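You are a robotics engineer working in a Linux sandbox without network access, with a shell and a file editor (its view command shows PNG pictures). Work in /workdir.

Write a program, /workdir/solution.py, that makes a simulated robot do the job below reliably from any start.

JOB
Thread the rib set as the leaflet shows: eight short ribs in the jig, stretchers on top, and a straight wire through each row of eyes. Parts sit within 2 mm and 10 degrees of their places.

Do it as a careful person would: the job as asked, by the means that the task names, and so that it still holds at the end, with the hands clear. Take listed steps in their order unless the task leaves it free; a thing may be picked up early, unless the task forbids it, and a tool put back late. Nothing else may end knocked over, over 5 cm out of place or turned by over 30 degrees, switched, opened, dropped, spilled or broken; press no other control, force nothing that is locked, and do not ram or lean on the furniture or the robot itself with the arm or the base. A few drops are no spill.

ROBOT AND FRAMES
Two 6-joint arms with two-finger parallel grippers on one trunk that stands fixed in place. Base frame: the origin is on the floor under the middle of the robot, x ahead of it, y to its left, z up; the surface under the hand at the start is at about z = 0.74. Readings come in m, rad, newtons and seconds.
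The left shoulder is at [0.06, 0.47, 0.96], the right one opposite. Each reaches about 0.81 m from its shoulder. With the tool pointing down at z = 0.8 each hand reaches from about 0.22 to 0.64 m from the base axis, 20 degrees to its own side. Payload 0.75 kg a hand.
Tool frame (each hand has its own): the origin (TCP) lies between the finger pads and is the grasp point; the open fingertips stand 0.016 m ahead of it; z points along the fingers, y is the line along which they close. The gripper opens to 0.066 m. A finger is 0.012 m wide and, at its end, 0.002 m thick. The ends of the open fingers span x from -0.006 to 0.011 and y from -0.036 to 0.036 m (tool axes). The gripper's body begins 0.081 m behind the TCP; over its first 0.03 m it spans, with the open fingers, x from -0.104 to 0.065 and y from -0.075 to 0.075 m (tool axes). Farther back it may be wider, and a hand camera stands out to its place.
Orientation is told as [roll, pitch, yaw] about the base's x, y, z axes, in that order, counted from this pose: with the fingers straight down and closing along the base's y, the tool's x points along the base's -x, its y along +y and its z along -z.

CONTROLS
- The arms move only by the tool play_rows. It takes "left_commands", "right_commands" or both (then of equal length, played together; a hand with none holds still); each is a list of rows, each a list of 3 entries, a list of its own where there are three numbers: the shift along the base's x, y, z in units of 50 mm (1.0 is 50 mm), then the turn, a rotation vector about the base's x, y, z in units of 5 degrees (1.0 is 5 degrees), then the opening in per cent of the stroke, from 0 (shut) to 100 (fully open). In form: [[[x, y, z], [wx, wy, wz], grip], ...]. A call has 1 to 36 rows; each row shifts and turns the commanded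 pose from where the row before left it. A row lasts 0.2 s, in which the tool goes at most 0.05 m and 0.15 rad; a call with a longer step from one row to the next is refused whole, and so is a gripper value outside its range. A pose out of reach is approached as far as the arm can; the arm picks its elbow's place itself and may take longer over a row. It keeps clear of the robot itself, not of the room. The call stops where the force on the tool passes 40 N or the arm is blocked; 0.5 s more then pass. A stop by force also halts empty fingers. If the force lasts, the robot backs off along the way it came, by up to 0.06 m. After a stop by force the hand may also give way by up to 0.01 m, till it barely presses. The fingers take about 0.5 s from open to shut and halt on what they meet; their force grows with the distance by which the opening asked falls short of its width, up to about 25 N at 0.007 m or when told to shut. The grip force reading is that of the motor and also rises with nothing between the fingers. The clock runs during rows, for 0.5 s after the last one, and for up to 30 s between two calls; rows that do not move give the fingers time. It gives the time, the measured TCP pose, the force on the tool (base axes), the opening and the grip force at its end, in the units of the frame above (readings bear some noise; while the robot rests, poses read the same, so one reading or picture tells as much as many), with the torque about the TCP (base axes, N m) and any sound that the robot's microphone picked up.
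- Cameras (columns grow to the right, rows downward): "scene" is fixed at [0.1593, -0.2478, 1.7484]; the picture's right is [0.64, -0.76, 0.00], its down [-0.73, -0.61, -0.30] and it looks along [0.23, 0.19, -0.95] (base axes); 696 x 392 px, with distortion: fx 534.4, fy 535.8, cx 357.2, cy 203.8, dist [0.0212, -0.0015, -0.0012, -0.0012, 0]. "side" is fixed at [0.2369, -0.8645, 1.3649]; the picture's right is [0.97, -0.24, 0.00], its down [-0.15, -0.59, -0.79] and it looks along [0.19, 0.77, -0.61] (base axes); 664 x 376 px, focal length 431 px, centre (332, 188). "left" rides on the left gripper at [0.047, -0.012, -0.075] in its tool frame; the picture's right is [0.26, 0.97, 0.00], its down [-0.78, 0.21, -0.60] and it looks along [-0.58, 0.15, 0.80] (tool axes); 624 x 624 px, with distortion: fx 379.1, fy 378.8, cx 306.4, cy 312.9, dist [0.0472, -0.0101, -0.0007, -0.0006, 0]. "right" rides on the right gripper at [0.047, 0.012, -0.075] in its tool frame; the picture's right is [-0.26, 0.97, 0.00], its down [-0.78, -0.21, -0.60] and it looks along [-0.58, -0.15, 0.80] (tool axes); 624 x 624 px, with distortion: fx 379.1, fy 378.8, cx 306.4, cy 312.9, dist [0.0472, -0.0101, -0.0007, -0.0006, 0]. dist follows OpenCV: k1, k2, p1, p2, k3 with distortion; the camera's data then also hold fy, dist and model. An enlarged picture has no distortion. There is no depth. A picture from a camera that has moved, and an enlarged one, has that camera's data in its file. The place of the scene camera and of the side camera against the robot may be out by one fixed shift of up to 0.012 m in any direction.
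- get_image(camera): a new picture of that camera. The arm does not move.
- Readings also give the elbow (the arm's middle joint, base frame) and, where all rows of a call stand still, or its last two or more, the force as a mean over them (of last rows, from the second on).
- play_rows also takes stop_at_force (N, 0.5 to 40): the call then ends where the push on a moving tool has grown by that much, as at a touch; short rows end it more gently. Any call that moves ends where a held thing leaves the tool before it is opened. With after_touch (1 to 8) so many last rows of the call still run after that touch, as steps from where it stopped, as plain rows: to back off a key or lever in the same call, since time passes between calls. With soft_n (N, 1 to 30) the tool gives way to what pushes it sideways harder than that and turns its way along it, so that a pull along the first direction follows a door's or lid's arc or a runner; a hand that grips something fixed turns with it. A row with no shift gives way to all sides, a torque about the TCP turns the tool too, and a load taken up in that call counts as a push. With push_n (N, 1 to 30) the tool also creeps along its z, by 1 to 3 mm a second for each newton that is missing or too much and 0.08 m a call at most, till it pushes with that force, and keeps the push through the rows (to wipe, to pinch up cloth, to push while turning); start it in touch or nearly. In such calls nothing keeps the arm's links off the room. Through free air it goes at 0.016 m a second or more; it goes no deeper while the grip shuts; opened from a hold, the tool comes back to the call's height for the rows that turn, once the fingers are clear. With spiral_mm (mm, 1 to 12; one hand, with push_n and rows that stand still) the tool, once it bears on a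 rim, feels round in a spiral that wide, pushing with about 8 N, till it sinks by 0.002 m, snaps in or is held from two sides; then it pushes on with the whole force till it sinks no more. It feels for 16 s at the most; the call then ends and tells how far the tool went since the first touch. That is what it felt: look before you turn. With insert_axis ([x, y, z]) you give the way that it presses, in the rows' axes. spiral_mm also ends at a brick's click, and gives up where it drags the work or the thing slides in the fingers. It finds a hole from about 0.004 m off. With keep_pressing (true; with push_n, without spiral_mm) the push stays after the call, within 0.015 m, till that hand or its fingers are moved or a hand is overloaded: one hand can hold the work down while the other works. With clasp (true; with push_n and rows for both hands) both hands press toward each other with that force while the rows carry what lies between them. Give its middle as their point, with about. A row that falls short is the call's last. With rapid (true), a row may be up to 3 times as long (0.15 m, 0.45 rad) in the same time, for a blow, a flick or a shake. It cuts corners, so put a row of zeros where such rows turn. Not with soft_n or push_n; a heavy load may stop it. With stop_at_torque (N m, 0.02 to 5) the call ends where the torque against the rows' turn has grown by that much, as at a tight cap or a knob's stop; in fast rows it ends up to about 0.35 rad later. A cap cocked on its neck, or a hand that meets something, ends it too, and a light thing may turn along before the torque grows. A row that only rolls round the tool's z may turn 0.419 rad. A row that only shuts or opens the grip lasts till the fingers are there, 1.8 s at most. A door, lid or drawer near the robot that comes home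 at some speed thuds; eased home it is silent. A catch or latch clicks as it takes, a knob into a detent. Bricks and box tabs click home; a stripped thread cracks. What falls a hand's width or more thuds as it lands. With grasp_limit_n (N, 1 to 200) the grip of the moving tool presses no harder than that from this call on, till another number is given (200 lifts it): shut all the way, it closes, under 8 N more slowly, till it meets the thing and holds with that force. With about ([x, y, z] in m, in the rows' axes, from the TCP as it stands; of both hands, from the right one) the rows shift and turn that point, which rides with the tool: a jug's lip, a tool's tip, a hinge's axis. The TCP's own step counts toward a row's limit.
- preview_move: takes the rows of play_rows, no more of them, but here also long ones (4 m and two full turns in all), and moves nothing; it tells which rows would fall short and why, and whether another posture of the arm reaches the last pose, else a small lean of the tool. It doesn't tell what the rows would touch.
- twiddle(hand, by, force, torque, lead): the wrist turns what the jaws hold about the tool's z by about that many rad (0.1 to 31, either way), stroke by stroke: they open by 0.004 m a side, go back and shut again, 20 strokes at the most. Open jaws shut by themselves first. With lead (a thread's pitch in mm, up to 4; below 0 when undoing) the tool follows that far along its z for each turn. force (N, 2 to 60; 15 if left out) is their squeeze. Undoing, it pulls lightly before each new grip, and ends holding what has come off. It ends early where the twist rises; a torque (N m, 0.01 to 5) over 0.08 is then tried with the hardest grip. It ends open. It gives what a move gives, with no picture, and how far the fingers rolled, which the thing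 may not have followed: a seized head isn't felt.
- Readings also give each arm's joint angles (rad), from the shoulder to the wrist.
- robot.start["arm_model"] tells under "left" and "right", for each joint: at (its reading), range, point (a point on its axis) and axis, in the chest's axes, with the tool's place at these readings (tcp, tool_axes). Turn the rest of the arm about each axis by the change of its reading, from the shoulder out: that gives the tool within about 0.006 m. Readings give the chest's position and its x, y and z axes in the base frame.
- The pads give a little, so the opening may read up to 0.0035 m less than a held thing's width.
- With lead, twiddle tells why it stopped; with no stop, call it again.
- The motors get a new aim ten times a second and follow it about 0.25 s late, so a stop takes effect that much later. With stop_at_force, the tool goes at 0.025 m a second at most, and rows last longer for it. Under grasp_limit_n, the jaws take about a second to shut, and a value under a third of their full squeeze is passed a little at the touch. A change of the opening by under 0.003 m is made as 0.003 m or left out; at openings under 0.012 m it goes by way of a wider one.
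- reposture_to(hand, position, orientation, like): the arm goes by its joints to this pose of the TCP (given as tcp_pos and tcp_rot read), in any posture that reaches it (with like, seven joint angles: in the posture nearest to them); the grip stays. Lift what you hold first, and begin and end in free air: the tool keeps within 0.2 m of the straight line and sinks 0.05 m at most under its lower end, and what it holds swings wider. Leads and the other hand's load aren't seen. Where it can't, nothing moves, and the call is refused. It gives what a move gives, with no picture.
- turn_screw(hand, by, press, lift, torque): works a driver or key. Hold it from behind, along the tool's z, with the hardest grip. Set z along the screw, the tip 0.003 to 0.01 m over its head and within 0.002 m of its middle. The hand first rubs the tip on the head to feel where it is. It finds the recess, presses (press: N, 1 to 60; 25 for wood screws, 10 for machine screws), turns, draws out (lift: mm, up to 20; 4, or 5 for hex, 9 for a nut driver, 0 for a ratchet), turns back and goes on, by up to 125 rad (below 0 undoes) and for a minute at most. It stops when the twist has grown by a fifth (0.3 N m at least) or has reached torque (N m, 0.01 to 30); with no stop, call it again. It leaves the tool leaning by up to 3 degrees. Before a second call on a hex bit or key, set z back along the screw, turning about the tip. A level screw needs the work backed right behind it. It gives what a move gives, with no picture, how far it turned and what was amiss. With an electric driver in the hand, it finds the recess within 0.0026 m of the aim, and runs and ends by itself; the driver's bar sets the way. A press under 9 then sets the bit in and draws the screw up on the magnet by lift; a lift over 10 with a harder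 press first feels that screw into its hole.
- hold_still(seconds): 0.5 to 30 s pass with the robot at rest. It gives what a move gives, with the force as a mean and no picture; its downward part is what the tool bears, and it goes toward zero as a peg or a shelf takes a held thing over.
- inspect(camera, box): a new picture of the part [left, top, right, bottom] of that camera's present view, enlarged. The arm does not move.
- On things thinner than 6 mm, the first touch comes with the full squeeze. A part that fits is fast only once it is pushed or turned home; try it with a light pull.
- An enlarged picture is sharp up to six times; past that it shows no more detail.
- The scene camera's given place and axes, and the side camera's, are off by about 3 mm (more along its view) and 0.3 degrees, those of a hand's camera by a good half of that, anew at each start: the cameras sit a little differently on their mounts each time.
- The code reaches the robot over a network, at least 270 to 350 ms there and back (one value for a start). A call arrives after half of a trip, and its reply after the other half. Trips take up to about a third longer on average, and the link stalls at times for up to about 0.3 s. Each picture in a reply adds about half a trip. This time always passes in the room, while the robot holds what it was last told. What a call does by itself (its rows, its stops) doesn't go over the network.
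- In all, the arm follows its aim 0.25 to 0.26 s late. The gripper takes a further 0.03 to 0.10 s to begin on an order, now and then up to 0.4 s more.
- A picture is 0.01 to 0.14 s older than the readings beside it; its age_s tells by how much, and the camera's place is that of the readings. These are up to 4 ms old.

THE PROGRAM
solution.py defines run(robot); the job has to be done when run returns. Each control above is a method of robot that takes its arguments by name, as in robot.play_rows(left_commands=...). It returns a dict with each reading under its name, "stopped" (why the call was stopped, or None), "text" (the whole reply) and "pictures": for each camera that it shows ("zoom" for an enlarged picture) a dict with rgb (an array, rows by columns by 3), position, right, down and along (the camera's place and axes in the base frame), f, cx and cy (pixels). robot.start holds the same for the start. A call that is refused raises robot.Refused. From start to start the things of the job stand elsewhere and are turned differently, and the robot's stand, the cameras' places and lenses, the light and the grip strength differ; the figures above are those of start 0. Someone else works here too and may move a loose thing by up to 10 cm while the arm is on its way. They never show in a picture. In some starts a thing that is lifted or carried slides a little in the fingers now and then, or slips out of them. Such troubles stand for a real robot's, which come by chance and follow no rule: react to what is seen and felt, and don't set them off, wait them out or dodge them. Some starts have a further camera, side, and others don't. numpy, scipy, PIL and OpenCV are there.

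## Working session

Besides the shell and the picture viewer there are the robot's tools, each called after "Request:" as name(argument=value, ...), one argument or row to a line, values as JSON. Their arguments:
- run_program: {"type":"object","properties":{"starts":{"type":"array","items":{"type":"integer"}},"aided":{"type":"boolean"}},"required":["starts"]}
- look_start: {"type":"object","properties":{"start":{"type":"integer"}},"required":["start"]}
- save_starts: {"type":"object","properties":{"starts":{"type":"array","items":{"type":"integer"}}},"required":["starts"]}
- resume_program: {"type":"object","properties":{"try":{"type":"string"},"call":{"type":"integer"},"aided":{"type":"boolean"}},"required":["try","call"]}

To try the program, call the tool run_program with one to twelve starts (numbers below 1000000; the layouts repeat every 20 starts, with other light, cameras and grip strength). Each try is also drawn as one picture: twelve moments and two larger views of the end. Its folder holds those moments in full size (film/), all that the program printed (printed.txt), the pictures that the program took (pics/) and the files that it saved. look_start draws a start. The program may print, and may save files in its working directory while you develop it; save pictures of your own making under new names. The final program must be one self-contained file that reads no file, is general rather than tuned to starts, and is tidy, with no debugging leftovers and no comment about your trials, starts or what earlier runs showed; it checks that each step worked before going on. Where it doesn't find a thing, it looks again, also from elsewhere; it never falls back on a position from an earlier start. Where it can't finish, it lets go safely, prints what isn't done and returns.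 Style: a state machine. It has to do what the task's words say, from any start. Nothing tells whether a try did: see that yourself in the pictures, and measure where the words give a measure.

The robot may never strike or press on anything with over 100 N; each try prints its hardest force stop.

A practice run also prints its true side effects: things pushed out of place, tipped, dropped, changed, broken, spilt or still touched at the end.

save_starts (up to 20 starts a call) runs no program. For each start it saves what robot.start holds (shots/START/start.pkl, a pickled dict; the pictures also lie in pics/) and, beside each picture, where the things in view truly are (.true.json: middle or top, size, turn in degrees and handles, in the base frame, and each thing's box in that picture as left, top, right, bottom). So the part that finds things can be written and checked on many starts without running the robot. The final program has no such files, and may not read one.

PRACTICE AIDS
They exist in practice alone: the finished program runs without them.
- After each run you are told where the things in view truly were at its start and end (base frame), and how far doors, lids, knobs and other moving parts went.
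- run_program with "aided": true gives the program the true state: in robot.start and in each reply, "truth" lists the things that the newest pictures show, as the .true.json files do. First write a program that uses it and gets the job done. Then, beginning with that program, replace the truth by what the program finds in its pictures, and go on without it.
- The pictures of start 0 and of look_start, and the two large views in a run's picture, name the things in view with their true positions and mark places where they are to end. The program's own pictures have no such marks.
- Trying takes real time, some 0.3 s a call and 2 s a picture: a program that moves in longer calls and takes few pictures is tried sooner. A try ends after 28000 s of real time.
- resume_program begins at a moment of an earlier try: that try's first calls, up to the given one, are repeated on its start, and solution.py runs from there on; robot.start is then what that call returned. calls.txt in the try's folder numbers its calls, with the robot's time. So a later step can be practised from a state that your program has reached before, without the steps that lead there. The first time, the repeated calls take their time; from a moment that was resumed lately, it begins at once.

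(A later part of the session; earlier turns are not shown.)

```bash
cd /workdir && ls && wc -l src/*.py && cat build.sh && cat src/p1_shapes.py
```

```text
__pycache__
an1.py
an2.py
an3.py
an4.py
an5.py
an6.py
ba0.py
ba1.py
build.sh
devlib.py
dv.py
e1.py
e2.py
err1.py
fing.py
fing2.py
fing3.py
fing4.py
fing5.py
fing6.py
hold1.py
hold2.py
hold3.py
jig2.py
kin0.py
kin1.py
models.py
mont.py
pics
plot.py
replay.py
runlib.py
runs
shapefit.py
shots
show.py
sim.py
solution.py
src
start0
t1.py
t10.py
t11.py
t12.py
t2.py
t3.py
t4.py
t5.py
t6.py
t7.py
t8.py
t9.py
tmp
vis0.py
vis1.py
vis2.py
wh1.py
    92 src/harness.py
  1336 src/main.py
   210 src/p1_shapes.py
   304 src/p2_vision.py
   347 src/p3_arm.py
   475 src/p4_job.py
  2764 total
#!/bin/bash
cd /workdir
cat src/p[0-9]_*.py > src/main.py
if [ "$1" = final ]; then cp src/main.py solution.py; else cat src/main.py src/harness.py $1 > solution.py; fi
python3 -m py_compile solution.py
"""Threads the rib set: eight ribs into the jig, then a wire through each row of eyes.

Lengths are in mm and poses are 4 x 4 matrices.  The hand cameras fit edge models of the jig, the holders and the
parts; from these fits the program learns how far each arm's readings lie from the truth, and from its own moves how
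far each arm trails its command.  The class Job at the end is the state machine.
"""
import functools
import itertools

import cv2
import numpy as np
from scipy.linalg import block_diag, cho_factor, cho_solve, eigh
from scipy.ndimage import gaussian_filter1d, maximum_filter1d
from scipy.optimize import linear_sum_assignment
from scipy.spatial import ConvexHull
from scipy.spatial.transform import Rotation


# ---------------------------------------------------------------------------------------------------------- poses

def pose(rot=None, at=(0, 0, 0)):
    out = np.eye(4)
    if rot is not None:
        out[:3, :3] = rot
    out[:3, 3] = at
    return out


def shift(x=0, y=0, z=0):
    return pose(None, (x, y, z))


def spin(axis, rad):
    """The rotation about the axis 0, 1 or 2."""
    out, a, b = np.eye(3), (axis + 1) % 3, (axis + 2) % 3
    out[a, a] = out[b, b] = np.cos(rad)
    out[b, a], out[a, b] = np.sin(rad), -np.sin(rad)
    return out


def turn(axis, degrees):
    return pose(spin("xyz".index(axis), np.radians(degrees)))


def inverse(t):
    return pose(t[:3, :3].T, -t[:3, :3].T @ t[:3, 3])


def apply(t, points):
    return np.asarray(points, float) @ t[:3, :3].T + t[:3, 3]


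def rotvec(rot):
    return Rotation.from_matrix(rot).as_rotvec()


def from_twist(x):
    return pose(Rotation.from_rotvec(x[3:]).as_matrix(), x[:3])


def to_twist(t):
    return np.r_[t[:3, 3], rotvec(t[:3, :3])]


def adjoint(t):
    """Carries a small twist from a pose's own frame to the frame that it is given in."""
    out = block_diag(t[:3, :3], t[:3, :3])
    out[:3, 3:] = np.cross(t[:3, 3], t[:3, :3].T).T
    return out


def spread(mm, rad):
    """The covariance of a twist with these standard deviations."""
    return np.diag(np.r_[np.ones(3) * mm, np.ones(3) * rad] ** 2)


def carry(t, cov):
    return adjoint(t) @ cov @ adjoint(t).T


def heading(t):
    return np.degrees(np.arctan2(t[1, 0], t[0, 0]))


def on_table(t):
    """The nearest pose that stands flat on the table."""
    return shift(t[0, 3], t[1, 3], TABLE) @ turn("z", heading(t))


# --------------------------------------------------------------------------------------------------------- shapes
# The jig and the holders have their origin on the table under their middle, and x along the parts that they hold.
# A rib has its origin on the rod's axis at the joint, x toward the top eye and z toward the stretcher.

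TABLE = 740.5
JIG_SLOTS = (3.5 - np.arange(8)) * 22.0         # from the left to the right
RACK_SLOTS = (3.5 - np.arange(8)) * 24.0
WIRE_SLOTS = (18.0, -18.0)
JIG_SEAT, RACK_SEAT, WIRE_SEAT = 21.45, 20.7, 17.9
COMBS = ((135.0, 26.46), (-115.0, 32.0))        # x and top of the comb for the top eyes and for the stretcher eyes
COMB_END, GROOVE_DEPTH = 96.0, 5.75
RIB_TIP, RIB_EYE, STRETCHER_EYE, STRETCHER_HEIGHT = -144.8, 135.0, -115.3, 5.45
WIRE_END, WIRE_RADIUS = 110.0, 0.6
PAD_MIDDLE, FINGER_END = 3.5, 16.7              # along the tool's x and z
FINGER_THICKNESS, FINGER_SLOPE = 1.74, 24.1     # at its end, and of its outer face in degrees

NOTHING, PLATE, COMB, FINGER, WOOD, ROD, METAL, WIRE, MASK = range(9)


class Shape:
    """A set of convex solids, each given by its corners and its stuff."""

    def __init__(self, solids):
        self.solids, edges = [], []
        for corners, stuff in solids:
            corners = np.asarray(corners, float)
            planes = ConvexHull(corners).equations
            planes = planes[np.unique(np.round(planes, 4) + 0.0, axis=0, return_index=True)[1]]
            touching = np.abs(corners @ planes[:, :3].T + planes[:, 3]) < 1e-4
            for a, b in itertools.combinations(range(len(planes)), 2):
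                both = corners[touching[:, a] & touching[:, b]]
                if len(both) > 1 and stuff != MASK:
                    along = both @ np.cross(planes[a, :3], planes[b, :3])
                    edges.append((both[along.argmin()], both[along.argmax()]))
            self.solids.append((corners, planes, stuff))
        self.edges = np.array(edges)


def block(x0, x1, y0, y1, z0, z1, lead=0, cut=(0, 0, 0, 0)):
    """The corners of a box whose four sides are cut back by `cut` over the top `lead` of its height."""
    layers = [(z0, (0, 0, 0, 0)), (z1, cut)] + [(z1 - lead, (0, 0, 0, 0))] * (lead > 0)
    return [(x, y, z) for z, (a, b, c, d) in layers for x in (x0 + a, x1 - b) for y in (y0 + c, y1 - d)]


def rod(x0, x1, z, radius):
    angles = (np.arange(8) + 0.5) * np.pi / 4
    return [(x, 1.03 * radius * np.cos(a), z + 1.03 * radius * np.sin(a)) for x in (x0, x1) for a in angles]


def eye(x, z):
    return [(x + 3.22 * np.cos(a), y, z + 3.22 * np.sin(a)) for y in (-1.17, 1.17) for a in np.arange(12) * np.pi / 6]


def teeth(slots, half_slot, half_length):
    """The stretches of a rail that its slots leave standing."""
    slots = np.sort(slots)
    return list(zip(np.r_[-half_length, slots + half_slot], np.r_[slots - half_slot, half_length]))


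def rib_mask(y, z, way=1):
    """Covers a rib in a slot, so that its holder is fitted alike with and without it."""
    parts = block(RIB_TIP, 138.3, -1.9, 1.9, -2, 3.3), block(-119, 6, -1.9, 1.9, 2, 8.8)
    return [(np.array(part) * (way, 1, 1) + (0, y, z), MASK) for part in parts]


def jig_shape():
    solids = [(block(-159.8, 159.8, -104.9, 104.9, 0, 5.4), PLATE),
              (block(-154, -145.25, -COMB_END, COMB_END, 5.4, 26.46, 4, (0, 3, 0, 0)), COMB)]
    for x, top in COMBS:
        solids.append((block(x - 11, x + 11, -COMB_END, COMB_END, 5.4, 17.5), COMB))
        for a, b in teeth(JIG_SLOTS, 1.79, COMB_END):
            solids += [(block(x - 11, x - 0.87, a, b, 17.5, top, 4, (0, 2.2, 2.47, 2.47)), COMB),
                       (block(x + 0.87, x + 11, a, b, 17.5, top, 4, (2.2, 0, 2.47, 2.47)), COMB),
                       (block(x - 0.87, x + 0.87, a, b, 17.5, top - GROOVE_DEPTH), COMB)]
        solids += [(block(x - 11, x - 5, y - 1.79, y + 1.79, 17.5, 19.9), COMB) for y in JIG_SLOTS]
    solids += [(block(138.47, 146, y - 1.79, y + 1.79, 17.5, 26.46, 4, (3, 0, 0, 0)), COMB) for y in JIG_SLOTS]
    return Shape(solids + [part for y in JIG_SLOTS for part in rib_mask(y, JIG_SEAT)])


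def rack_shape():
    solids = [(block(-150, 150, -102.5, 102.5, 0, 7.8), WOOD)]
    for x in (-90, 90):
        solids.append((block(x - 5, x + 5, -94, 94, 7.8, 19.2), WOOD))
        solids += [(block(x - 5, x + 5, a, b, 19.2, 28.1, 1.2, (0, 0, 0.85, 0.85)), WOOD)
                   for a, b in teeth(RACK_SLOTS, 1.8, 94)]
    return Shape(solids + [part for y in RACK_SLOTS for way in (1, -1) for part in rib_mask(y, RACK_SEAT, way)])


def wire_rack_shape():
    solids = [(block(-115, 115, -37.5, 37.5, 0, 7.6), WOOD)]
    for x in (-70, 70):
        solids.append((block(x - 4, x + 4, -28, 28, 7.6, 17.2), WOOD))
        solids += [(block(x - 4, x + 4, a, b, 17.2, 19.7, 1.3, (0, 0, 1.1, 1.1)), WOOD)
                   for a, b in teeth(WIRE_SLOTS, 1, 28)]
    return Shape(solids + [(block(-WIRE_END, WIRE_END, y - 1, y + 1, 17.2, 18.8), MASK) for y in WIRE_SLOTS])


def finger_solids(width, stuff, margin=0.0):
    outline = [(x, y, FINGER_END + margin) for x in (-1.42 - margin, 8.52 + margin)
               for y in (-margin, FINGER_THICKNESS + margin)]
    outline += [(x, y, -28.3) for x in (-17.4 - margin, 17.25 + margin) for y in (4.6 - margin, 21.9 + margin)]
    return [([(x, side * (width / 2 + y), z) for x, y, z in outline], stuff) for side in (-1, 1)]


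def knuckle_solids(width):
    outline = ((17, -26), (23.5, -38), (26.5, -48), (26.5, -70), (-28, -70), (-17, -26))
    return [([(x, side * (width / 2 + y), z) for x, z in outline for y in ((16 - z) * 0.085, 34)], MASK)
            for side in (-1, 1)]


@functools.lru_cache(None)
def hand_mask(width):
    return Shape(finger_solids(width, MASK, 0.7) + knuckle_solids(width))


RIB = Shape([(rod(-141, 132.1, 0, 1.5), ROD), (rod(-112.4, -5.85, STRETCHER_HEIGHT, 1.27), ROD),
             (eye(RIB_EYE, 0), METAL), (eye(STRETCHER_EYE, STRETCHER_HEIGHT), METAL),
             (rod(RIB_TIP, -141, 0, 1.45), METAL), (block(-5.85, 5.63, -1.64, 1.64, -1.85, 7.63), METAL)])
RIB_MASK = Shape(rib_mask(0, 0))
WIRE_MASK = Shape([(block(-WIRE_END, WIRE_END, -1, 1, -0.7, 0.9), MASK)])
COMB_MASK = Shape([(block(x - 11, x + 11, -COMB_END, COMB_END, 5.4, top), MASK) for x, top in COMBS])
```

```bash
cd /workdir && cat src/p2_vision.py
```

```text
# --------------------------------------------------------------------------------------------------------- vision

class View:
    """A picture with its camera.  `hidden` lists the shapes, with their poses to the camera, that cover parts of it."""

    def __init__(self, picture, place=None, hidden=()):
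        self.rgb = np.asarray(picture["rgb"])
        self.height, self.width = self.rgb.shape[:2]
        self.f = np.array([picture["f"], picture.get("fy") or picture["f"]], float)
        self.centre = np.array([picture["cx"], picture["cy"]], float)
        self.dist = np.zeros(5) if picture.get("dist") is None else np.array(picture["dist"], float)
        self.place = self.stated_place(picture) if place is None else place
        self.hidden = list(hidden)
        self.tone = np.log(cv2.GaussianBlur(self.rgb.astype(np.float32), (0, 0), 0.7) + 60)
        self.arm = self.joints = None

    @staticmethod
    def stated_place(picture):
        axes = np.array([picture["right"], picture["down"], picture["along"]], float).T
        return pose(Rotation.from_matrix(axes).as_matrix(), np.array(picture["position"]) * 1000)

    def project(self, points):
        x, y = np.moveaxis(points[..., :2] / np.maximum(points[..., 2:], 1e-3), -1, 0)
        r = np.minimum(x * x + y * y, 2.5)
        k1, k2, p1, p2, k3 = self.dist
        x, y, gain = np.clip(x, -5, 5), np.clip(y, -5, 5), 1 + r * (k1 + r * (k2 + r * k3))
        bent = [x * gain + 2 * p1 * x * y + p2 * (r + 2 * x * x), y * gain + p1 * (r + 2 * y * y) + 2 * p2 * x * y]
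        return np.stack(bent, -1) * self.f + self.centre

    def inside(self, pixels, margin=3):
        return ((pixels > margin) & (pixels < (self.width - 1 - margin, self.height - 1 - margin))).all(-1)

    def shows(self, points, others=()):
        """Which of the points, given to the camera, are in the picture and not covered."""
        points = np.reshape(points, (-1, 3))
        depth = cast(self.hidden + list(others), points / np.maximum(points[:, 2:], 1e-3))[0]
        return (points[:, 2] > 15) & self.inside(self.project(points)) & (depth > points[:, 2] - 0.3)

    def motion(self, points, normals):
        """How far each point moves along its normal in the picture for a twist in the camera's frame."""
        pull = np.c_[normals, -(normals * points[:, :2]).sum(1) / points[:, 2]] * (self.f[0] / points[:, 2:])
        return np.c_[pull, np.cross(points, pull)]

    def across(self, pixels, normals, reach):
        """The tones along each normal, from -reach to reach pixels."""
        offsets, along = np.arange(-reach, reach + 1), normals[:, ::-1] * (1, -1)
        return sum(sample(self.tone, (pixels + k * along)[:, None] + offsets[:, None] * normals[:, None])
                   for k in (-2, 0, 2)) / 3


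def sample(image, pixels):
    pixels = pixels.astype(np.float32)
    return cv2.remap(image, pixels[..., 0], pixels[..., 1], cv2.INTER_LINEAR, borderMode=cv2.BORDER_REPLICATE)


def cast(scene, rays):
    """The depth, normal and stuff of the first solid that each ray (x, y, 1) meets."""
    depth, normal, stuff = np.full(len(rays), np.inf), np.zeros((len(rays), 3)), np.zeros(len(rays), int)
    for shape, place in scene:
        origin, local = inverse(place)[:3, 3], rays @ place[:3, :3]
        for corners, planes, what in shape.solids:
            seen = apply(place, corners)
            near = np.arange(len(rays) if seen[:, 2].max() > 1 else 0)
            if seen[:, 2].min() > 1:
                flat = seen[:, :2] / seen[:, 2:]
                (x0, y0), (x1, y1) = flat.min(0), flat.max(0)
                near = np.flatnonzero((rays[:, 0] >= x0) & (rays[:, 0] <= x1) & (rays[:, 1] >= y0) & (rays[:, 1] <= y1))
            if len(near):
                slope = local[near] @ planes[:, :3].T
                slope[slope == 0] = 1e-12
                meet = -(planes[:, :3] @ origin + planes[:, 3]) / slope
                entries = np.where(slope < 0, meet, -np.inf)
                entry = entries.max(1)
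                hit = (entry < np.where(slope > 0, meet, np.inf).min(1)) & (entry > 0) & (entry < depth[near])
                near = near[hit]
                depth[near], normal[near], stuff[near] = entry[hit], planes[entries[hit].argmax(1), :3], what
    return depth, normal, stuff


def edge_tables():
    """For each pair of stuffs: the change of tone across their edge where it is known, and whether to use the edge."""
    change, usable = np.zeros((9, 9, 3)), np.ones((9, 9), bool)
    lighter, warmer = np.ones(3) / 3 ** 0.5, np.array([2, -1, -1]) / 6 ** 0.5
    for dark in (ROD, FINGER):
        change[dark], change[:, dark] = lighter, -lighter
    change[NOTHING, WOOD], change[WOOD, NOTHING] = warmer, -warmer
    usable[MASK] = usable[:, MASK] = False
    for smooth in (FINGER, ROD, METAL):
        usable[smooth, smooth] = False
    return change, usable


TONE_CHANGE, USABLE = edge_tables()


class Edges:
    """Points on those edges of a shape that a view should show."""

    def __init__(self, view, shape, place, others, gap=7):
        self.view = view
        a, b = apply(place, shape.edges[:, 0]), apply(place, shape.edges[:, 1])
        low, high = np.zeros(len(a)), np.ones(len(a))
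        (left, top), (right, bottom) = -view.centre / view.f, ((view.width, view.height) - view.centre) / view.f
        for plane in ((0, 0, 1, -15), (1, 0, -left, 0), (-1, 0, right, 0), (0, 1, -top, 0), (0, -1, bottom, 0)):
            da, db = a @ plane[:3] + plane[3], b @ plane[:3] + plane[3]
            cross = da / np.where(da == db, 1e-9, da - db)
            low, high = np.where(da < 0, np.maximum(low, cross), low), np.where(db < 0, np.minimum(high, cross), high)
            high[(da < 0) & (db < 0)] = -1
        a, b = (a + (b - a) * low[:, None])[high > low], (a + (b - a) * high[:, None])[high > low]
        span = (b[:, :2] / b[:, 2:] - a[:, :2] / a[:, 2:]) * view.f[0]
        length = np.linalg.norm(span, axis=1)
        count = np.where(length > 4, np.maximum(1, length // gap), 0).astype(int)
        i = np.repeat(np.arange(len(a)), count)
        part = (np.arange(len(i)) - np.repeat(np.cumsum(count) - count, count) + 0.5) / count[i]
        part = part * a[i, 2] / (part * a[i, 2] + (1 - part) * b[i, 2])
        points, normals = a[i] + (b - a)[i] * part[:, None], span[i, ::-1] * (-1, 1) / length[i, None]
        aside = np.c_[normals, np.zeros(len(i))] / view.f[0]
        rays = np.concatenate([points / points[:, 2:] + aside * step for step in (-1.5, -0.02, 0.02, 1.5)])
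        depth, face, stuff = cast([(shape, place), *others, *view.hidden], rays)
        depth, face, stuff = depth.reshape(4, -1), face.reshape(4, -1, 3), stuff.reshape(4, -1)
        alike, flat = stuff[:-1] == stuff[1:], np.abs(face[:-1] - face[1:]).sum(2) < 0.3
        keep = (np.abs(depth[1:3].min(0) - points[:, 2]) < 0.5) & alike[0] & alike[2]
        keep &= ~alike[1] | (flat[0] & ~flat[1] & flat[2])
        keep &= USABLE[stuff[1], stuff[2]] & view.inside(view.project(points))
        self.points, self.normals = apply(inverse(place), points[keep]), normals[keep]
        self.pixels, self.stuff = view.project(points[keep]), stuff[1:3, keep]

    def __len__(self):
        return len(self.points)

    def strength(self, reach):
        """How much of an edge of the right kind there is at each offset from -reach - 1 to reach + 1."""
        tones = self.view.across(self.pixels, self.normals, reach + 2)
        step, wanted = tones[:, 2:] - tones[:, :-2], TONE_CHANGE[self.stuff[0], self.stuff[1]]
        signed = np.einsum("ijk,ik->ij", step, wanted)
        return np.where(wanted.any(1)[:, None], signed, np.linalg.norm(step, axis=2)) / 1.73


class Ridges:
    """Points on the axis of a wire where a view should show it, as a thin bright line."""

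    def __init__(self, view, shape, place, others, stations=np.arange(3 - WIRE_END, WIRE_END - 2)):
        points = np.outer(stations, (1, 0, 0))
        self.shown = view.shows(apply(place, points), others)
        self.view, self.points = view, points[self.shown]
        seen = apply(place, self.points)
        self.pixels = view.project(seen)
        along = view.project(seen + place[:3, 0]) - self.pixels
        self.normals = along[:, ::-1] * (-1, 1) / np.linalg.norm(along, axis=1, keepdims=True)
        self.flank = np.minimum(np.rint(WIRE_RADIUS * view.f[0] / seen[:, 2] + 1.5), 12).astype(int)

    def __len__(self):
        return len(self.points)

    def strength(self, reach):
        """How much brighter than both its flanks each offset from -reach - 1 to reach + 1 is."""
        light = self.view.across(self.pixels, self.normals, reach + 13).mean(2)
        rows, at = np.arange(len(light))[:, None], np.arange(12, 2 * reach + 15)
        flanks = [light[rows, at + way * self.flank[:, None]] for way in (-1, 1)]
        return light[:, at] - np.maximum(*flanks)


def wire_end(view, place, way, others):
    """How far a wire's end at this side reaches past where `place` has it, or None if the view doesn't show that."""
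    past = np.arange(-30, 30, 0.25)
    line = Ridges(view, None, place, others, way * (WIRE_END + past))
    if len(line) < 40:
        return None
    past, bright = past[line.shown], line.strength(1).max(1)
    last = np.cumsum(np.minimum(bright, 0.14) - 0.07).argmax()
    clear = 10 < last < len(past) - 10 and past[last + 10] - past[last - 10] < 5.5
    return past[last] + 0.5 if clear else None


def summits(strength):
    middle = strength[:, 1:-1]
    return np.where((middle > strength[:, :-2]) & (middle >= strength[:, 2:]), middle, 0)


def candidates(strength, reach):
    """The offsets of the four strongest peaks on each line, and how much each can be trusted."""
    peaks, rows = summits(strength), np.arange(len(strength))[:, None]
    order = np.argsort(-peaks, 1)[:, :4]
    a, b, c = (strength[rows, order + k] for k in range(3))
    fine = np.clip(0.5 * (a - c) / np.minimum(a - 2 * b + c, -1e-6), -0.5, 0.5)
    return order - reach + fine, np.clip((peaks[rows, order] - 0.012) / 0.04, 0, 1)


def search(strength, motion, reach, rng):
    """The unit-normal step that lays the points on the strongest peaks, by a cross-entropy search."""
    chosen = rng.permutation(len(motion))[:400]
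    score = np.sqrt(np.clip((summits(strength[chosen]) - 0.012) / 0.12, 0, 1)).astype(np.float32)
    motion, offsets = motion[chosen].astype(np.float32), np.arange(2 * reach + 1)
    pool = rng.normal(size=(2500, 6)) * 1.3
    for blur in np.geomspace(max(reach / 6, 1.5), 1.2, 7):
        soft = (score[:, None] * np.exp(-0.5 * ((offsets[:, None] - offsets) / blur) ** 2).astype(np.float32)).max(2)
        soft -= 0.7 * soft.mean(1, keepdims=True)
        soft[:, [0, -1]] = 0
        at = np.clip(np.rint(pool.astype(np.float32) @ motion.T).astype(int) + reach, 0, 2 * reach)
        value = soft.ravel()[at + np.arange(len(soft)) * len(offsets)].mean(1) - 0.002 * (pool ** 2).sum(1)
        best = pool[np.argsort(-value)[:40]]
        step = np.linalg.cholesky(np.linalg.inv(motion.T @ motion / len(motion) / (0.45 * blur) ** 2 + 4 * np.eye(6)))
        pool = np.r_[best, np.repeat(best, 20, 0) + rng.normal(size=(800, 6)) @ step.T]
    return best[0]


class Fit:
    """Fits a shape to one or more views, from a guess of its pose with a covariance in the shape's own frame.

    `sights` pairs each view with the pose of the guess's frame to its camera.  `share` is the part of the expected
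    edges that was found, and `weakest` that part among the edges that fix the worst-supported direction.
    """

    TRUST = 1.5     # in one edge point, per square pixel

    def __init__(self, shape, sights, guess, cov, others=(), kind=Edges):
        self.shape, self.sights, self.others, self.kind = shape, sights, others, kind
        self.pose, self.info, self.count, self.share, self.weakest = guess, np.zeros((6, 6)), 0, 0.0, 0.0
        rng, prior = np.random.default_rng(0), np.linalg.inv(cov)
        for scale in (1, 0.3):
            marks, root = self.marks(), np.linalg.cholesky(cov) * scale
            if not marks:
                return
            motion = self.motion(marks) @ root
            reach = int(min(70, 3.2 * np.percentile(np.linalg.norm(motion, axis=1), 85)))
            if reach > 3:
                strength = np.concatenate([part.strength(reach + 2) for part, _ in marks])
                self.pose = self.pose @ from_twist(root @ search(strength, motion, reach + 2, rng))
        for reach in (5, 3):
            marks = self.marks()
            if not marks:
                return
            offsets, trust = candidates(np.concatenate([part.strength(reach) for part, _ in marks]), reach)
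            for width in np.maximum(np.array([0.6, 0.45, 0.33, 0.25, 0.2]) * reach, 1):
                miss = offsets - self.moved(marks)[:, None]
                weight = trust / (1 + (miss / width) ** 2) ** 2
                miss, weight = miss[np.arange(len(miss)), weight.argmax(1)], weight.max(1)
                motion = self.motion(marks)
                self.info = self.TRUST * motion.T @ (motion * weight[:, None])
                pull = self.TRUST * motion.T @ (weight * miss) - prior @ to_twist(inverse(guess) @ self.pose)
                self.pose = self.pose @ from_twist(np.linalg.solve(self.info + prior, pull))
        self.count, self.share, self.weights, self.found = len(weight), weight.mean(), weight, marks
        self.weakest = eigh(self.info + prior, self.TRUST * motion.T @ motion + prior, eigvals_only=True)[0]
        self.cov = np.linalg.inv(self.info + prior)

    def marks(self):
        marks = [(self.kind(view, self.shape, frame @ self.pose, [(s, frame @ t) for s, t in self.others]), frame)
                 for view, frame in self.sights]
        return [(part, frame) for part, frame in marks if len(part) > 3]

    def motion(self, marks):
        return np.concatenate([part.view.motion(apply(frame @ self.pose, part.points), part.normals)
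                               @ adjoint(frame @ self.pose) for part, frame in marks])

    def moved(self, marks):
        return np.concatenate([((part.view.project(apply(frame @ self.pose, part.points)) - part.pixels)
                                * part.normals).sum(1) for part, frame in marks])


class ColourMap:
    """The table from above, as several views show it: how much each cell looks like table, wood or bare metal."""

    CELL, CORNER, SIZE = 4.0, np.array([130.0, -680.0]), (160, 330)
    TINTS = {"table": (0.0, 0.0), "wood": (0.62, -0.2), "metal": (0.33, 0.24)}      # red and blue, against the table

    def __init__(self, views):
        cells = self.CORNER + self.CELL * np.stack(np.indices(self.SIZE), -1)
        ground = np.dstack([cells, np.full(self.SIZE, TABLE + 7)])
        self.votes = {name: np.zeros(self.SIZE, np.float32) for name in self.TINTS}
        total = np.full(self.SIZE, 0.3, np.float32)
        for view in views:
            points = apply(inverse(view.place), ground)
            colour = np.log(sample(cv2.blur(view.rgb, (3, 3)), view.project(points)) + 4.0)
            tint, light = colour[..., [0, 2]] - colour[..., [1]], colour[..., 1]
            seen = view.shows(points).reshape(self.SIZE)
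            green = seen & (tint[..., 0] < -0.18) & (tint[..., 1] < -0.08) & (light > 3.8)
            if green.sum() < 200:
                continue
            tint, light = tint - np.median(tint[green], 0), light - np.median(light[green])
            away = np.stack([np.linalg.norm(tint - centre, axis=-1) for centre in self.TINTS.values()])
            seen &= (away.min(0) < 0.25) & (light > np.where(away.argmin(0) == 2, -0.1, -0.6))
            for k, name in enumerate(self.TINTS):
                self.votes[name] += seen & (away.argmin(0) == k)
            total += seen
        for name in self.TINTS:
            self.votes[name] /= total

    def find(self, tint, half_length, half_width):
        """The best place for a board of this tint and size with table around it, and its score up to 1."""
        radius = int((np.hypot(half_length, half_width) + 30) / self.CELL)
        grid = self.CELL * (np.stack(np.indices((2 * radius + 1,) * 2), -1) - radius)
        inner = 2 * self.votes[tint] - sum(self.votes.values())
        outer = self.votes["table"] - self.votes[tint]
        best = (-1, None)
        for angle in np.arange(-90, 90, 2.5):
            beyond = (np.abs(grid @ turn("z", angle)[:2, :2]) - (half_length, half_width)).max(-1)
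            score = sum(0.5 * cv2.filter2D(votes, -1, (part / part.sum()).astype(np.float32), borderType=0)
                        for votes, part in ((inner, beyond < -2), (outer, (beyond > 2) & (beyond < 26))))
            if score.max() > best[0]:
                x, y = self.CORNER + self.CELL * np.array(np.unravel_index(score.argmax(), self.SIZE))
                best = (float(score.max()), shift(x, y, TABLE) @ turn("z", angle))
        return best
```

```bash
cd /workdir && cat src/p3_arm.py
```

```text
# ----------------------------------------------------------------------------------------------------------- arms

DOWN = pose(np.diag([-1.0, 1, -1]))         # the tool at roll, pitch and yaw zero
UPPER_ARM, FOREARM, HAND = np.array([59.55, 0, 300]), 300.0, 199.75
JOINT_LOW, JOINT_HIGH = np.array([-2.9, -1.7, 0.5, -2.9, 0.2, -3.0]), np.array([2.9, 1.19, 2.9, 2.9, 2.1, 3.0])
STROKE = 66.0
FINGERTIPS = [(0, y, FINGER_END) for y in (-36, 36)]
GRIPPER_BODY = [(x, y, -81) for x in (-104, 65) for y in (-75, 75)]
ATTITUDES = [turn("z", yaw) @ turn("x", roll) @ turn("y", lean) @ DOWN
             for yaw in range(0, 360, 30) for roll in (-20, 0, 20) for lean in (0, 15, 30, 45)]
PLATFORM_EDGE, PLATFORM_TOP = 186.0, 833.0  # the robot's own, between the shoulders


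def line(start, goal):
    step = rotvec(start[:3, :3].T @ goal[:3, :3])
    return [pose(start[:3, :3] @ Rotation.from_rotvec(step * s).as_matrix(), (1 - s) * start[:3, 3] + s * goal[:3, 3])
            for s in np.linspace(0, 1, 9)]


class Trouble(Exception):
    """A step did not go as planned."""


class Slipped(Trouble):
    """A held part has left the fingers."""


class Servo:
    """A Kalman filter for how far the joints rest from their aims: sag, a local bias, friction and an unknown start."""

    SAG, BIAS, START, FRICTION, LOADED = slice(0, 5), slice(5, 11), slice(11, 17), slice(17, 23), 23
    BIAS_SPREAD = np.array([0.8, 1.6, 1.2, 0.9, 1.3, 0.8]) / 1000
    NOISE = np.array([0.7, 1.2, 1.6, 1.3, 1.8, 1.6]) / 1000

    def __init__(self):
        self.state = np.r_[15, 7, 12, 5, 7, np.zeros(12), 4.5, 13, 7, 2.2, 2.3, 4.7, 9] / 1000
        self.cov = np.diag(np.r_[[0.005] * 5, self.BIAS_SPREAD, np.zeros(6), 0.3 * self.state[17:]] ** 2)

    def terms(self, joints, ways, tool, jacobian):
        """The joints' distance from their aims per unit of the state, after they have moved in these ways."""
        terms = np.zeros((6, len(self.state)))
        reach = np.array([np.cos(joints[0]), np.sin(joints[0]), 0]) @ tool[:3, 2]
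        terms[1, 0] = np.sin(joints[1] + 0.196)
        terms[1, 1] = terms[2, 2] = np.sin(joints[1] + joints[2])
        terms[2, 3], terms[3:5, 4] = reach, -jacobian[2, 3:5] / HAND
        terms[:, self.BIAS], terms[:, self.FRICTION] = np.eye(6), -np.diag(ways)
        terms[1, self.LOADED] = -ways[1] * (terms[1, :2] @ (0.88, 0.41) - 1)
        terms[:, self.START] = np.linalg.solve(jacobian, block_diag(np.eye(3), tool[:3, :3]))
        return terms

    def restart(self, tool, jacobian, doubt):
        slack = block_diag(np.eye(3), tool[:3, :3].T) @ jacobian * self.state[self.FRICTION] * doubt
        self.state[self.START], self.cov[self.START], self.cov[:, self.START] = 0, 0, 0
        self.cov[self.START, self.START] = slack @ slack.T + spread(1.5 * doubt, 0.003 * doubt)

    def travel(self, distance):
        kept = np.exp(-distance / 0.4)
        self.state[self.BIAS] *= kept
        self.cov[self.BIAS] *= kept
        self.cov[:, self.BIAS] *= kept
        self.cov[self.BIAS, self.BIAS] += np.diag(self.BIAS_SPREAD ** 2 * (1 - kept ** 2))

    def learn(self, terms, lag, moved):
        for row, value, noise in zip(terms[moved], lag[moved], self.NOISE[moved]):
            miss, gain = value - row @ self.state, self.cov @ row
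            variance = max(row @ gain + noise ** 2, miss ** 2 / 9)
            self.state += gain * miss / variance
            self.cov -= np.outer(gain, gain) / variance


class Arm:
    """One arm with its camera.  Its poses are those of its own readings."""

    def __init__(self, robot, name):
        self.robot, self.name, self.side = robot, name, 1 if name == "left" else -1
        self.shoulder = np.array([60.0, 470 * self.side, 960])
        axes = [[0.256 * self.side, -0.776, -0.577], [0.967, 0.206 * self.side, 0.152 * self.side], [0, -0.597, 0.802]]
        self.mount = pose(Rotation.from_matrix(axes).as_matrix(), (47.2, -12.5 * self.side, -74.9))
        self.servo, self.load, self.mate, self.squeeze = Servo(), None, None, Rib.squeeze
        self.read(robot.start)
        self.opening = self.width
        self.rebase(1)

    def read(self, reply):
        rot = Rotation.from_euler("xyz", reply[self.name + "_tcp_rot"]).as_matrix()
        self.tool = pose(rot, 1000 * np.array(reply[self.name + "_tcp_pos"])) @ DOWN
        self.joints = self.solve(self.tool)
        self.width = 1000 * reply[self.name + "_gripper_width"]

    def chain(self, q):
        """The tool's pose and its Jacobian at these joint angles."""
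        rot, at, axes, points = np.eye(3), self.shoulder, [], []
        for axis, angle, link in zip((2, 1, 1, 2, 1, 2), q, (0, UPPER_ARM, (0, 0, FOREARM), 0, 0, (0, 0, HAND))):
            axes.append(rot[:, axis])
            points.append(at)
            rot = rot @ spin(axis, angle)
            at = at + rot @ (np.zeros(3) + link)
        return pose(rot, at), np.r_[np.cross(axes, at - np.array(points)).T, np.array(axes).T]

    def solve(self, tool):
        """The joint angles for a pose, with the elbow up; out of reach, the elbow's angle falls below its limit."""
        wrist = tool[:3, 3] - HAND * tool[:3, 2] - self.shoulder
        upper, crank = np.linalg.norm(UPPER_ARM), np.arctan2(UPPER_ARM[0], UPPER_ARM[2])
        cosine = (wrist @ wrist - upper ** 2 - FOREARM ** 2) / (2 * upper * FOREARM)
        bend = np.arccos(np.clip(cosine, -1, 1)) - max(cosine - 1, 0)
        waist = np.arctan2(wrist[1], wrist[0])
        lift = np.arctan2(np.hypot(*wrist[:2]), wrist[2]) - crank
        lift -= np.arctan2(FOREARM * np.sin(bend), upper + FOREARM * np.cos(bend))
        rest = (spin(2, waist) @ spin(1, lift + bend + crank)).T @ tool[:3, :3]
        return np.array([waist, lift, bend + crank, np.arctan2(rest[1, 2], rest[0, 2]),
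                         np.arccos(np.clip(rest[2, 2], -1, 1)), np.arctan2(rest[2, 1], -rest[2, 0])])

    def room(self, *tools):
        """How far the joints stay from their limits at these poses, in rad."""
        return min(np.minimum(q - JOINT_LOW, (JOINT_HIGH - q) * (1, 3, 1, 1, 1, 1)).min() for q in map(self.solve, tools))

    def terms(self, joints, ways):
        return self.servo.terms(joints, ways, *self.chain(joints))

    def aim_for(self, joints, ways):
        return self.chain(joints - self.terms(joints, ways) @ self.servo.state)[0]

    def rebase(self, doubt):
        """Starts afresh from the reading, where the commanded pose is not known."""
        self.ways = np.zeros(6)
        self.servo.restart(*self.chain(self.joints), doubt)
        self.aim = self.aim_for(self.joints, self.ways)

    def headroom(self, tool):
        """How far the hand and its load pass above the things on the table and above the robot's platform."""
        points = apply(tool, FINGERTIPS + GRIPPER_BODY + (list(self.load.ends()) if self.load else []))
        return (points[:, 2] - np.where(points[:, 0] < PLATFORM_EDGE + 30, PLATFORM_TOP + 25, TABLE + 55)).min()

    def arc(self, goal):
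        """Poses along a straight line in joint space, raised where they would pass too low."""
        tools = [self.chain(q)[0] for q in np.linspace(self.joints, self.solve(goal), 25)]
        lifts = np.maximum([-self.headroom(tool) for tool in tools], 0)
        lifts = gaussian_filter1d(maximum_filter1d(lifts, 7), 1.5, mode="nearest")
        return [shift(z=lift) @ tool for lift, tool in zip(lifts, tools)]

    def timed(self, tools, pace):
        """Joint angles, row by row, along these poses, with a gentle start and end."""
        path = np.array([self.solve(tool) for tool in tools])
        if np.abs(np.diff(path, axis=0)).max() > 1 or path[:, 2].min() < 0.35:
            raise Trouble(f"the {self.name} arm has no way to its goal")
        steps = [to_twist(inverse(a) @ b).reshape(2, 3) for a, b in zip(tools, tools[1:])]
        along = np.r_[0, np.cumsum((np.linalg.norm(steps, axis=2) / (pace, 0.11)).max(1) + 1e-6)]
        ramp = min(3.0, np.sqrt(along[-1]) + 1)
        speed = np.minimum(1, (np.arange(int(np.ceil(along[-1] + ramp))) + 0.5) / ramp)
        parts = np.r_[0, np.cumsum(speed * speed[::-1])]
        return np.array([np.interp(parts * along[-1] / parts[-1], along, angles) for angles in path.T]).T

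    def rows_along(self, tools, pace):
        """Command rows along the poses, each aim led ahead of its joint by what sag and friction will take."""
        rows, path = [], self.timed(tools, pace)
        steps = np.diff(path, axis=0)
        trend = steps * (np.abs(steps).sum() / np.maximum(np.abs(steps).sum(1, keepdims=True), 1e-9))
        for joints, self.ways in zip(path[1:], np.sign(trend) * (np.abs(trend) > Servo.NOISE)):
            aim = self.aim_for(joints, self.ways)
            move, twist = aim[:3, 3] - self.aim[:3, 3], rotvec(aim[:3, :3] @ self.aim[:3, :3].T)
            count = int(max(np.linalg.norm(move) / 49, np.linalg.norm(twist) / 0.148)) + 1
            rows += [[(move / count / 50).tolist(), (np.degrees(twist) / count / 5).tolist(), self.percent()]] * count
            self.aim = aim
        return rows

    def percent(self):
        return float(np.clip(100 * self.opening / STROKE, 0, 100))

    def play(self, rows):
        for first in range(0, len(rows), 36):
            reply = self.robot.play_rows(grasp_limit_n=self.squeeze, **{self.name + "_commands": rows[first:first + 36]})
            self.read(reply)
            self.mate.read(reply)
            if reply["stopped"] or "out of reach" in reply["text"]:
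                self.rebase(2)
                if self.load is not None and self.width < self.load.least_width:
                    raise Slipped(f"the {self.load.name} has left the {self.name} hand")
                raise Trouble(f"the {self.name} arm was stopped: {reply['stopped'] or 'out of reach'}")

    def drive(self, rows, free):
        """Plays the rows.  Only a move in free air teaches the servo model."""
        before = self.joints
        self.play(rows)
        self.servo.travel(np.linalg.norm(self.joints - before))
        if free:
            self.servo.learn(self.terms(self.joints, self.ways), self.joints - self.solve(self.aim), self.ways != 0)

    def move(self, *goals, pace=36.0, free=True):
        """Goes straight through the goals at `pace` mm a row."""
        legs = [line(start, goal) for start, goal in zip((self.tool, *goals), goals)]
        self.drive([row for leg in legs for row in self.rows_along(leg, pace)], free)

    def travel(self, goal, opening=None):
        """Rises clear of the table's things, sets the opening, crosses to above the goal and comes down on it."""
        arc = self.arc(goal)
        self.timed(arc, 36)
        rows = self.rows_along(line(self.tool, arc[0]), 30) if arc[0][2, 3] > self.tool[2, 3] + 2 else []
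        self.opening = self.opening if opening is None else opening
        if arc[-1][2, 3] > goal[2, 3] + 5:
            rows += self.rows_along(arc, 36) + self.rows_along(line(arc[-1], goal), 24)
        else:
            rows += self.rows_along(arc[:-1] + [goal], 36)
        self.drive(rows, True)

    def miss(self, goal):
        error = to_twist(inverse(goal) @ self.tool)
        return np.linalg.norm(error[:3]), np.linalg.norm(error[3:])

    def settle(self, goal, mm=1.3, rad=0.007):
        for _ in range(4):
            if np.all(np.less(self.miss(goal), (mm, rad))):
                break
            self.move(goal, pace=8)

    def grip(self, opening):
        self.opening = opening
        self.play([[[0, 0, 0], [0, 0, 0], self.percent()]])

    def view(self, picture=None):
        picture = picture or self.robot.get_image(camera=self.name)["pictures"][self.name]
        camera = inverse(self.mount)
        view = View(picture, self.tool @ self.mount, [(hand_mask(round(self.width * 2) / 2), camera)])
        view.arm, view.joints = self, self.joints
        return view

    def sees(self, tool, points):
        """Which of the points lie well within the camera's view, and between or above the open fingers."""
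        points = apply(inverse(tool @ self.mount), points)
        rays = points @ self.mount[:3, :3].T
        aside = self.mount[1, 3] + rays[:, 1] / np.maximum(rays[:, 2], 1e-3) * (FINGER_END - self.mount[2, 3])
        free = (np.abs(aside) < 29) | (rays[:, 0] > -0.3 * rays[:, 2])
        return free & (np.abs(points[:, :2]).max(1) < 0.74 * points[:, 2])

    def calibrate(self, view):
        """Finds where the camera really sits, from the open fingers in its picture."""
        view.hidden, camera = [], inverse(self.mount)
        fit = Fit(Shape(finger_solids(self.width, FINGER) + knuckle_solids(self.width)), [(view, camera)], np.eye(4),
                  carry(self.mount, spread((1.2, 1.2, 2.5), 0.003)))
        if fit.share > 0.7:
            self.mount = inverse(camera @ fit.pose)
        return fit.share > 0.7


# ------------------------------------------------------------------------------------------------------- the atlas

class Thing:
    """The jig or a holder.  `rest` is its rough pose, and `stay` counts the places at which it has been found."""

    def __init__(self, name, shape, tint, half_size, cover=None):
        self.name, self.shape, self.tint, self.half_size = name, shape, tint, half_size
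        self.bare = Shape([(corners, stuff) for corners, _, stuff in shape.solids if stuff != MASK])
        self.cover = cover or self.bare
        self.rest, self.stay, self.seen, self.wander = None, 0, False, 0.0

    def put(self, rest):
        self.rest, self.stay, self.seen, self.wander = rest, self.stay + 1, False, 100.0

    def disturb(self, mm):
        """Allows for its having slid about this far."""
        self.wander += mm ** 2


class Sighting:
    """A thing as an arm sees it in one posture, and how the arm's unknown errors would shift it."""

    FIXED = np.r_[[0.015] * 3, [0.025] * 3, [1.0] * 3, [0.005] * 3, [1.5] * 3, [0.004] * 3]
    SMOOTH = np.r_[0.001, 0.002, 0.002, 0.003, 0.003, 0.003, [0.3] * 3, [0.001] * 3]
    SCALE = np.array([0.7, 0.4, 0.4, 0.7, 0.6, 1.2])
    SLIDE, SEAT, TABLE_HEIGHT = spread((1, 1, 0), (0, 0, 0.004)), spread(0.3, 0.001), spread((0, 0, 3), 0)

    def __init__(self, thing, arm, joints):
        tool, jacobian = arm.chain(joints)
        back = inverse(thing.rest)
        moving = np.c_[adjoint(back @ shift(*tool[:3, 3])) @ jacobian, adjoint(back @ tool)]
        self.fixed = np.c_[moving, adjoint(back @ shift(*arm.shoulder))] * self.FIXED
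        self.smooth, self.posture = moving * self.SMOOTH, joints / self.SCALE
        self.arm, self.thing, self.stay, self.wander = arm, thing, thing.stay, thing.wander

    def shared(self, other):
        cov = self.TABLE_HEIGHT.copy()
        if other.arm is self.arm:
            alike = np.exp(-0.5 * np.sum((self.posture - other.posture) ** 2))
            cov += self.fixed @ other.fixed.T + alike * self.smooth @ other.smooth.T
        if other.thing is self.thing and other.stay == self.stay:
            cov += self.SEAT + self.SLIDE * min(self.wander, other.wander)
        return cov


class Atlas:
    """A Gaussian process over all sightings: it tells where a thing stands by an arm's readings, in any posture."""

    def __init__(self):
        self.sightings, self.cov, self.values = [], np.zeros((0, 0)), np.zeros(0)

    def links(self, sighting):
        return np.hstack([np.zeros((6, 0))] + [sighting.shared(other) for other in self.sightings])

    def expect(self, thing, arm, joints):
        """The thing's pose by this arm's readings, and its covariance in the thing's own frame."""
        sighting = Sighting(thing, arm, joints)
        links, cov = self.links(sighting), sighting.shared(sighting)
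        gain = cho_solve(self.factor, links.T).T if self.sightings else links
        return thing.rest @ from_twist(gain @ self.values), cov - gain @ links.T

    def add(self, thing, arm, joints, place, cov):
        sighting = Sighting(thing, arm, joints)
        links = self.links(sighting)
        self.cov = np.block([[self.cov, links.T], [links, sighting.shared(sighting) + cov]])
        self.values = np.r_[self.values, to_twist(inverse(thing.rest) @ place)]
        self.factor = cho_factor(self.cov)
        self.sightings.append(sighting)
        thing.seen = True

    def goal(self, thing, arm, relative):
        """The reading at which the arm's tool truly has this pose in the thing's frame."""
        joints = arm.solve(thing.rest @ relative)
        for _ in range(2):
            goal = self.expect(thing, arm, joints)[0] @ relative
            joints = arm.solve(goal)
        return goal

    def hand(self, thing, arm):
        """The tool's true pose in the thing's frame."""
        return inverse(self.expect(thing, arm, arm.joints)[0]) @ arm.tool

    def sight(self, thing, view, slides=(0, 4)):
        """Fits the thing in a hand's view and learns from that.  Gives the thing's pose to the camera, or None."""
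        place, cov = self.expect(thing, view.arm, view.joints)
        frame, near_hand = inverse(view.place) @ place, inverse(place) @ view.arm.chain(view.joints)[0]
        fits = []
        for slide in slides:
            doubt = 1.5 * cov + carry(near_hand, spread(0.4, 0.002)) + Sighting.SLIDE * slide ** 2
            fits.append(Fit(thing.shape, [(view, frame)], np.eye(4), doubt))
            if fits[-1].share > 0.65 and fits[-1].weakest > 0.45:
                break
        fit = max(fits, key=lambda fit: fit.share)
        moved = np.linalg.norm((fit.pose @ near_hand - near_hand)[:3, 3])
        if fit.count < 40 or fit.share < 0.55 or (fit.weakest < 0.3 and (moved > 4 or not thing.seen)):
            return None
        noise = np.linalg.inv(fit.info + np.linalg.inv(spread(50, 0.2))) + carry(near_hand, spread(0.12, 0.0008))
        step = to_twist(fit.pose)
        if step @ np.linalg.solve(cov + noise, step) > 30:
            thing.disturb(np.hypot(moved, step[5] / 0.004))
        self.add(thing, view.arm, view.joints, place @ fit.pose, noise)
        return frame @ fit.pose
```

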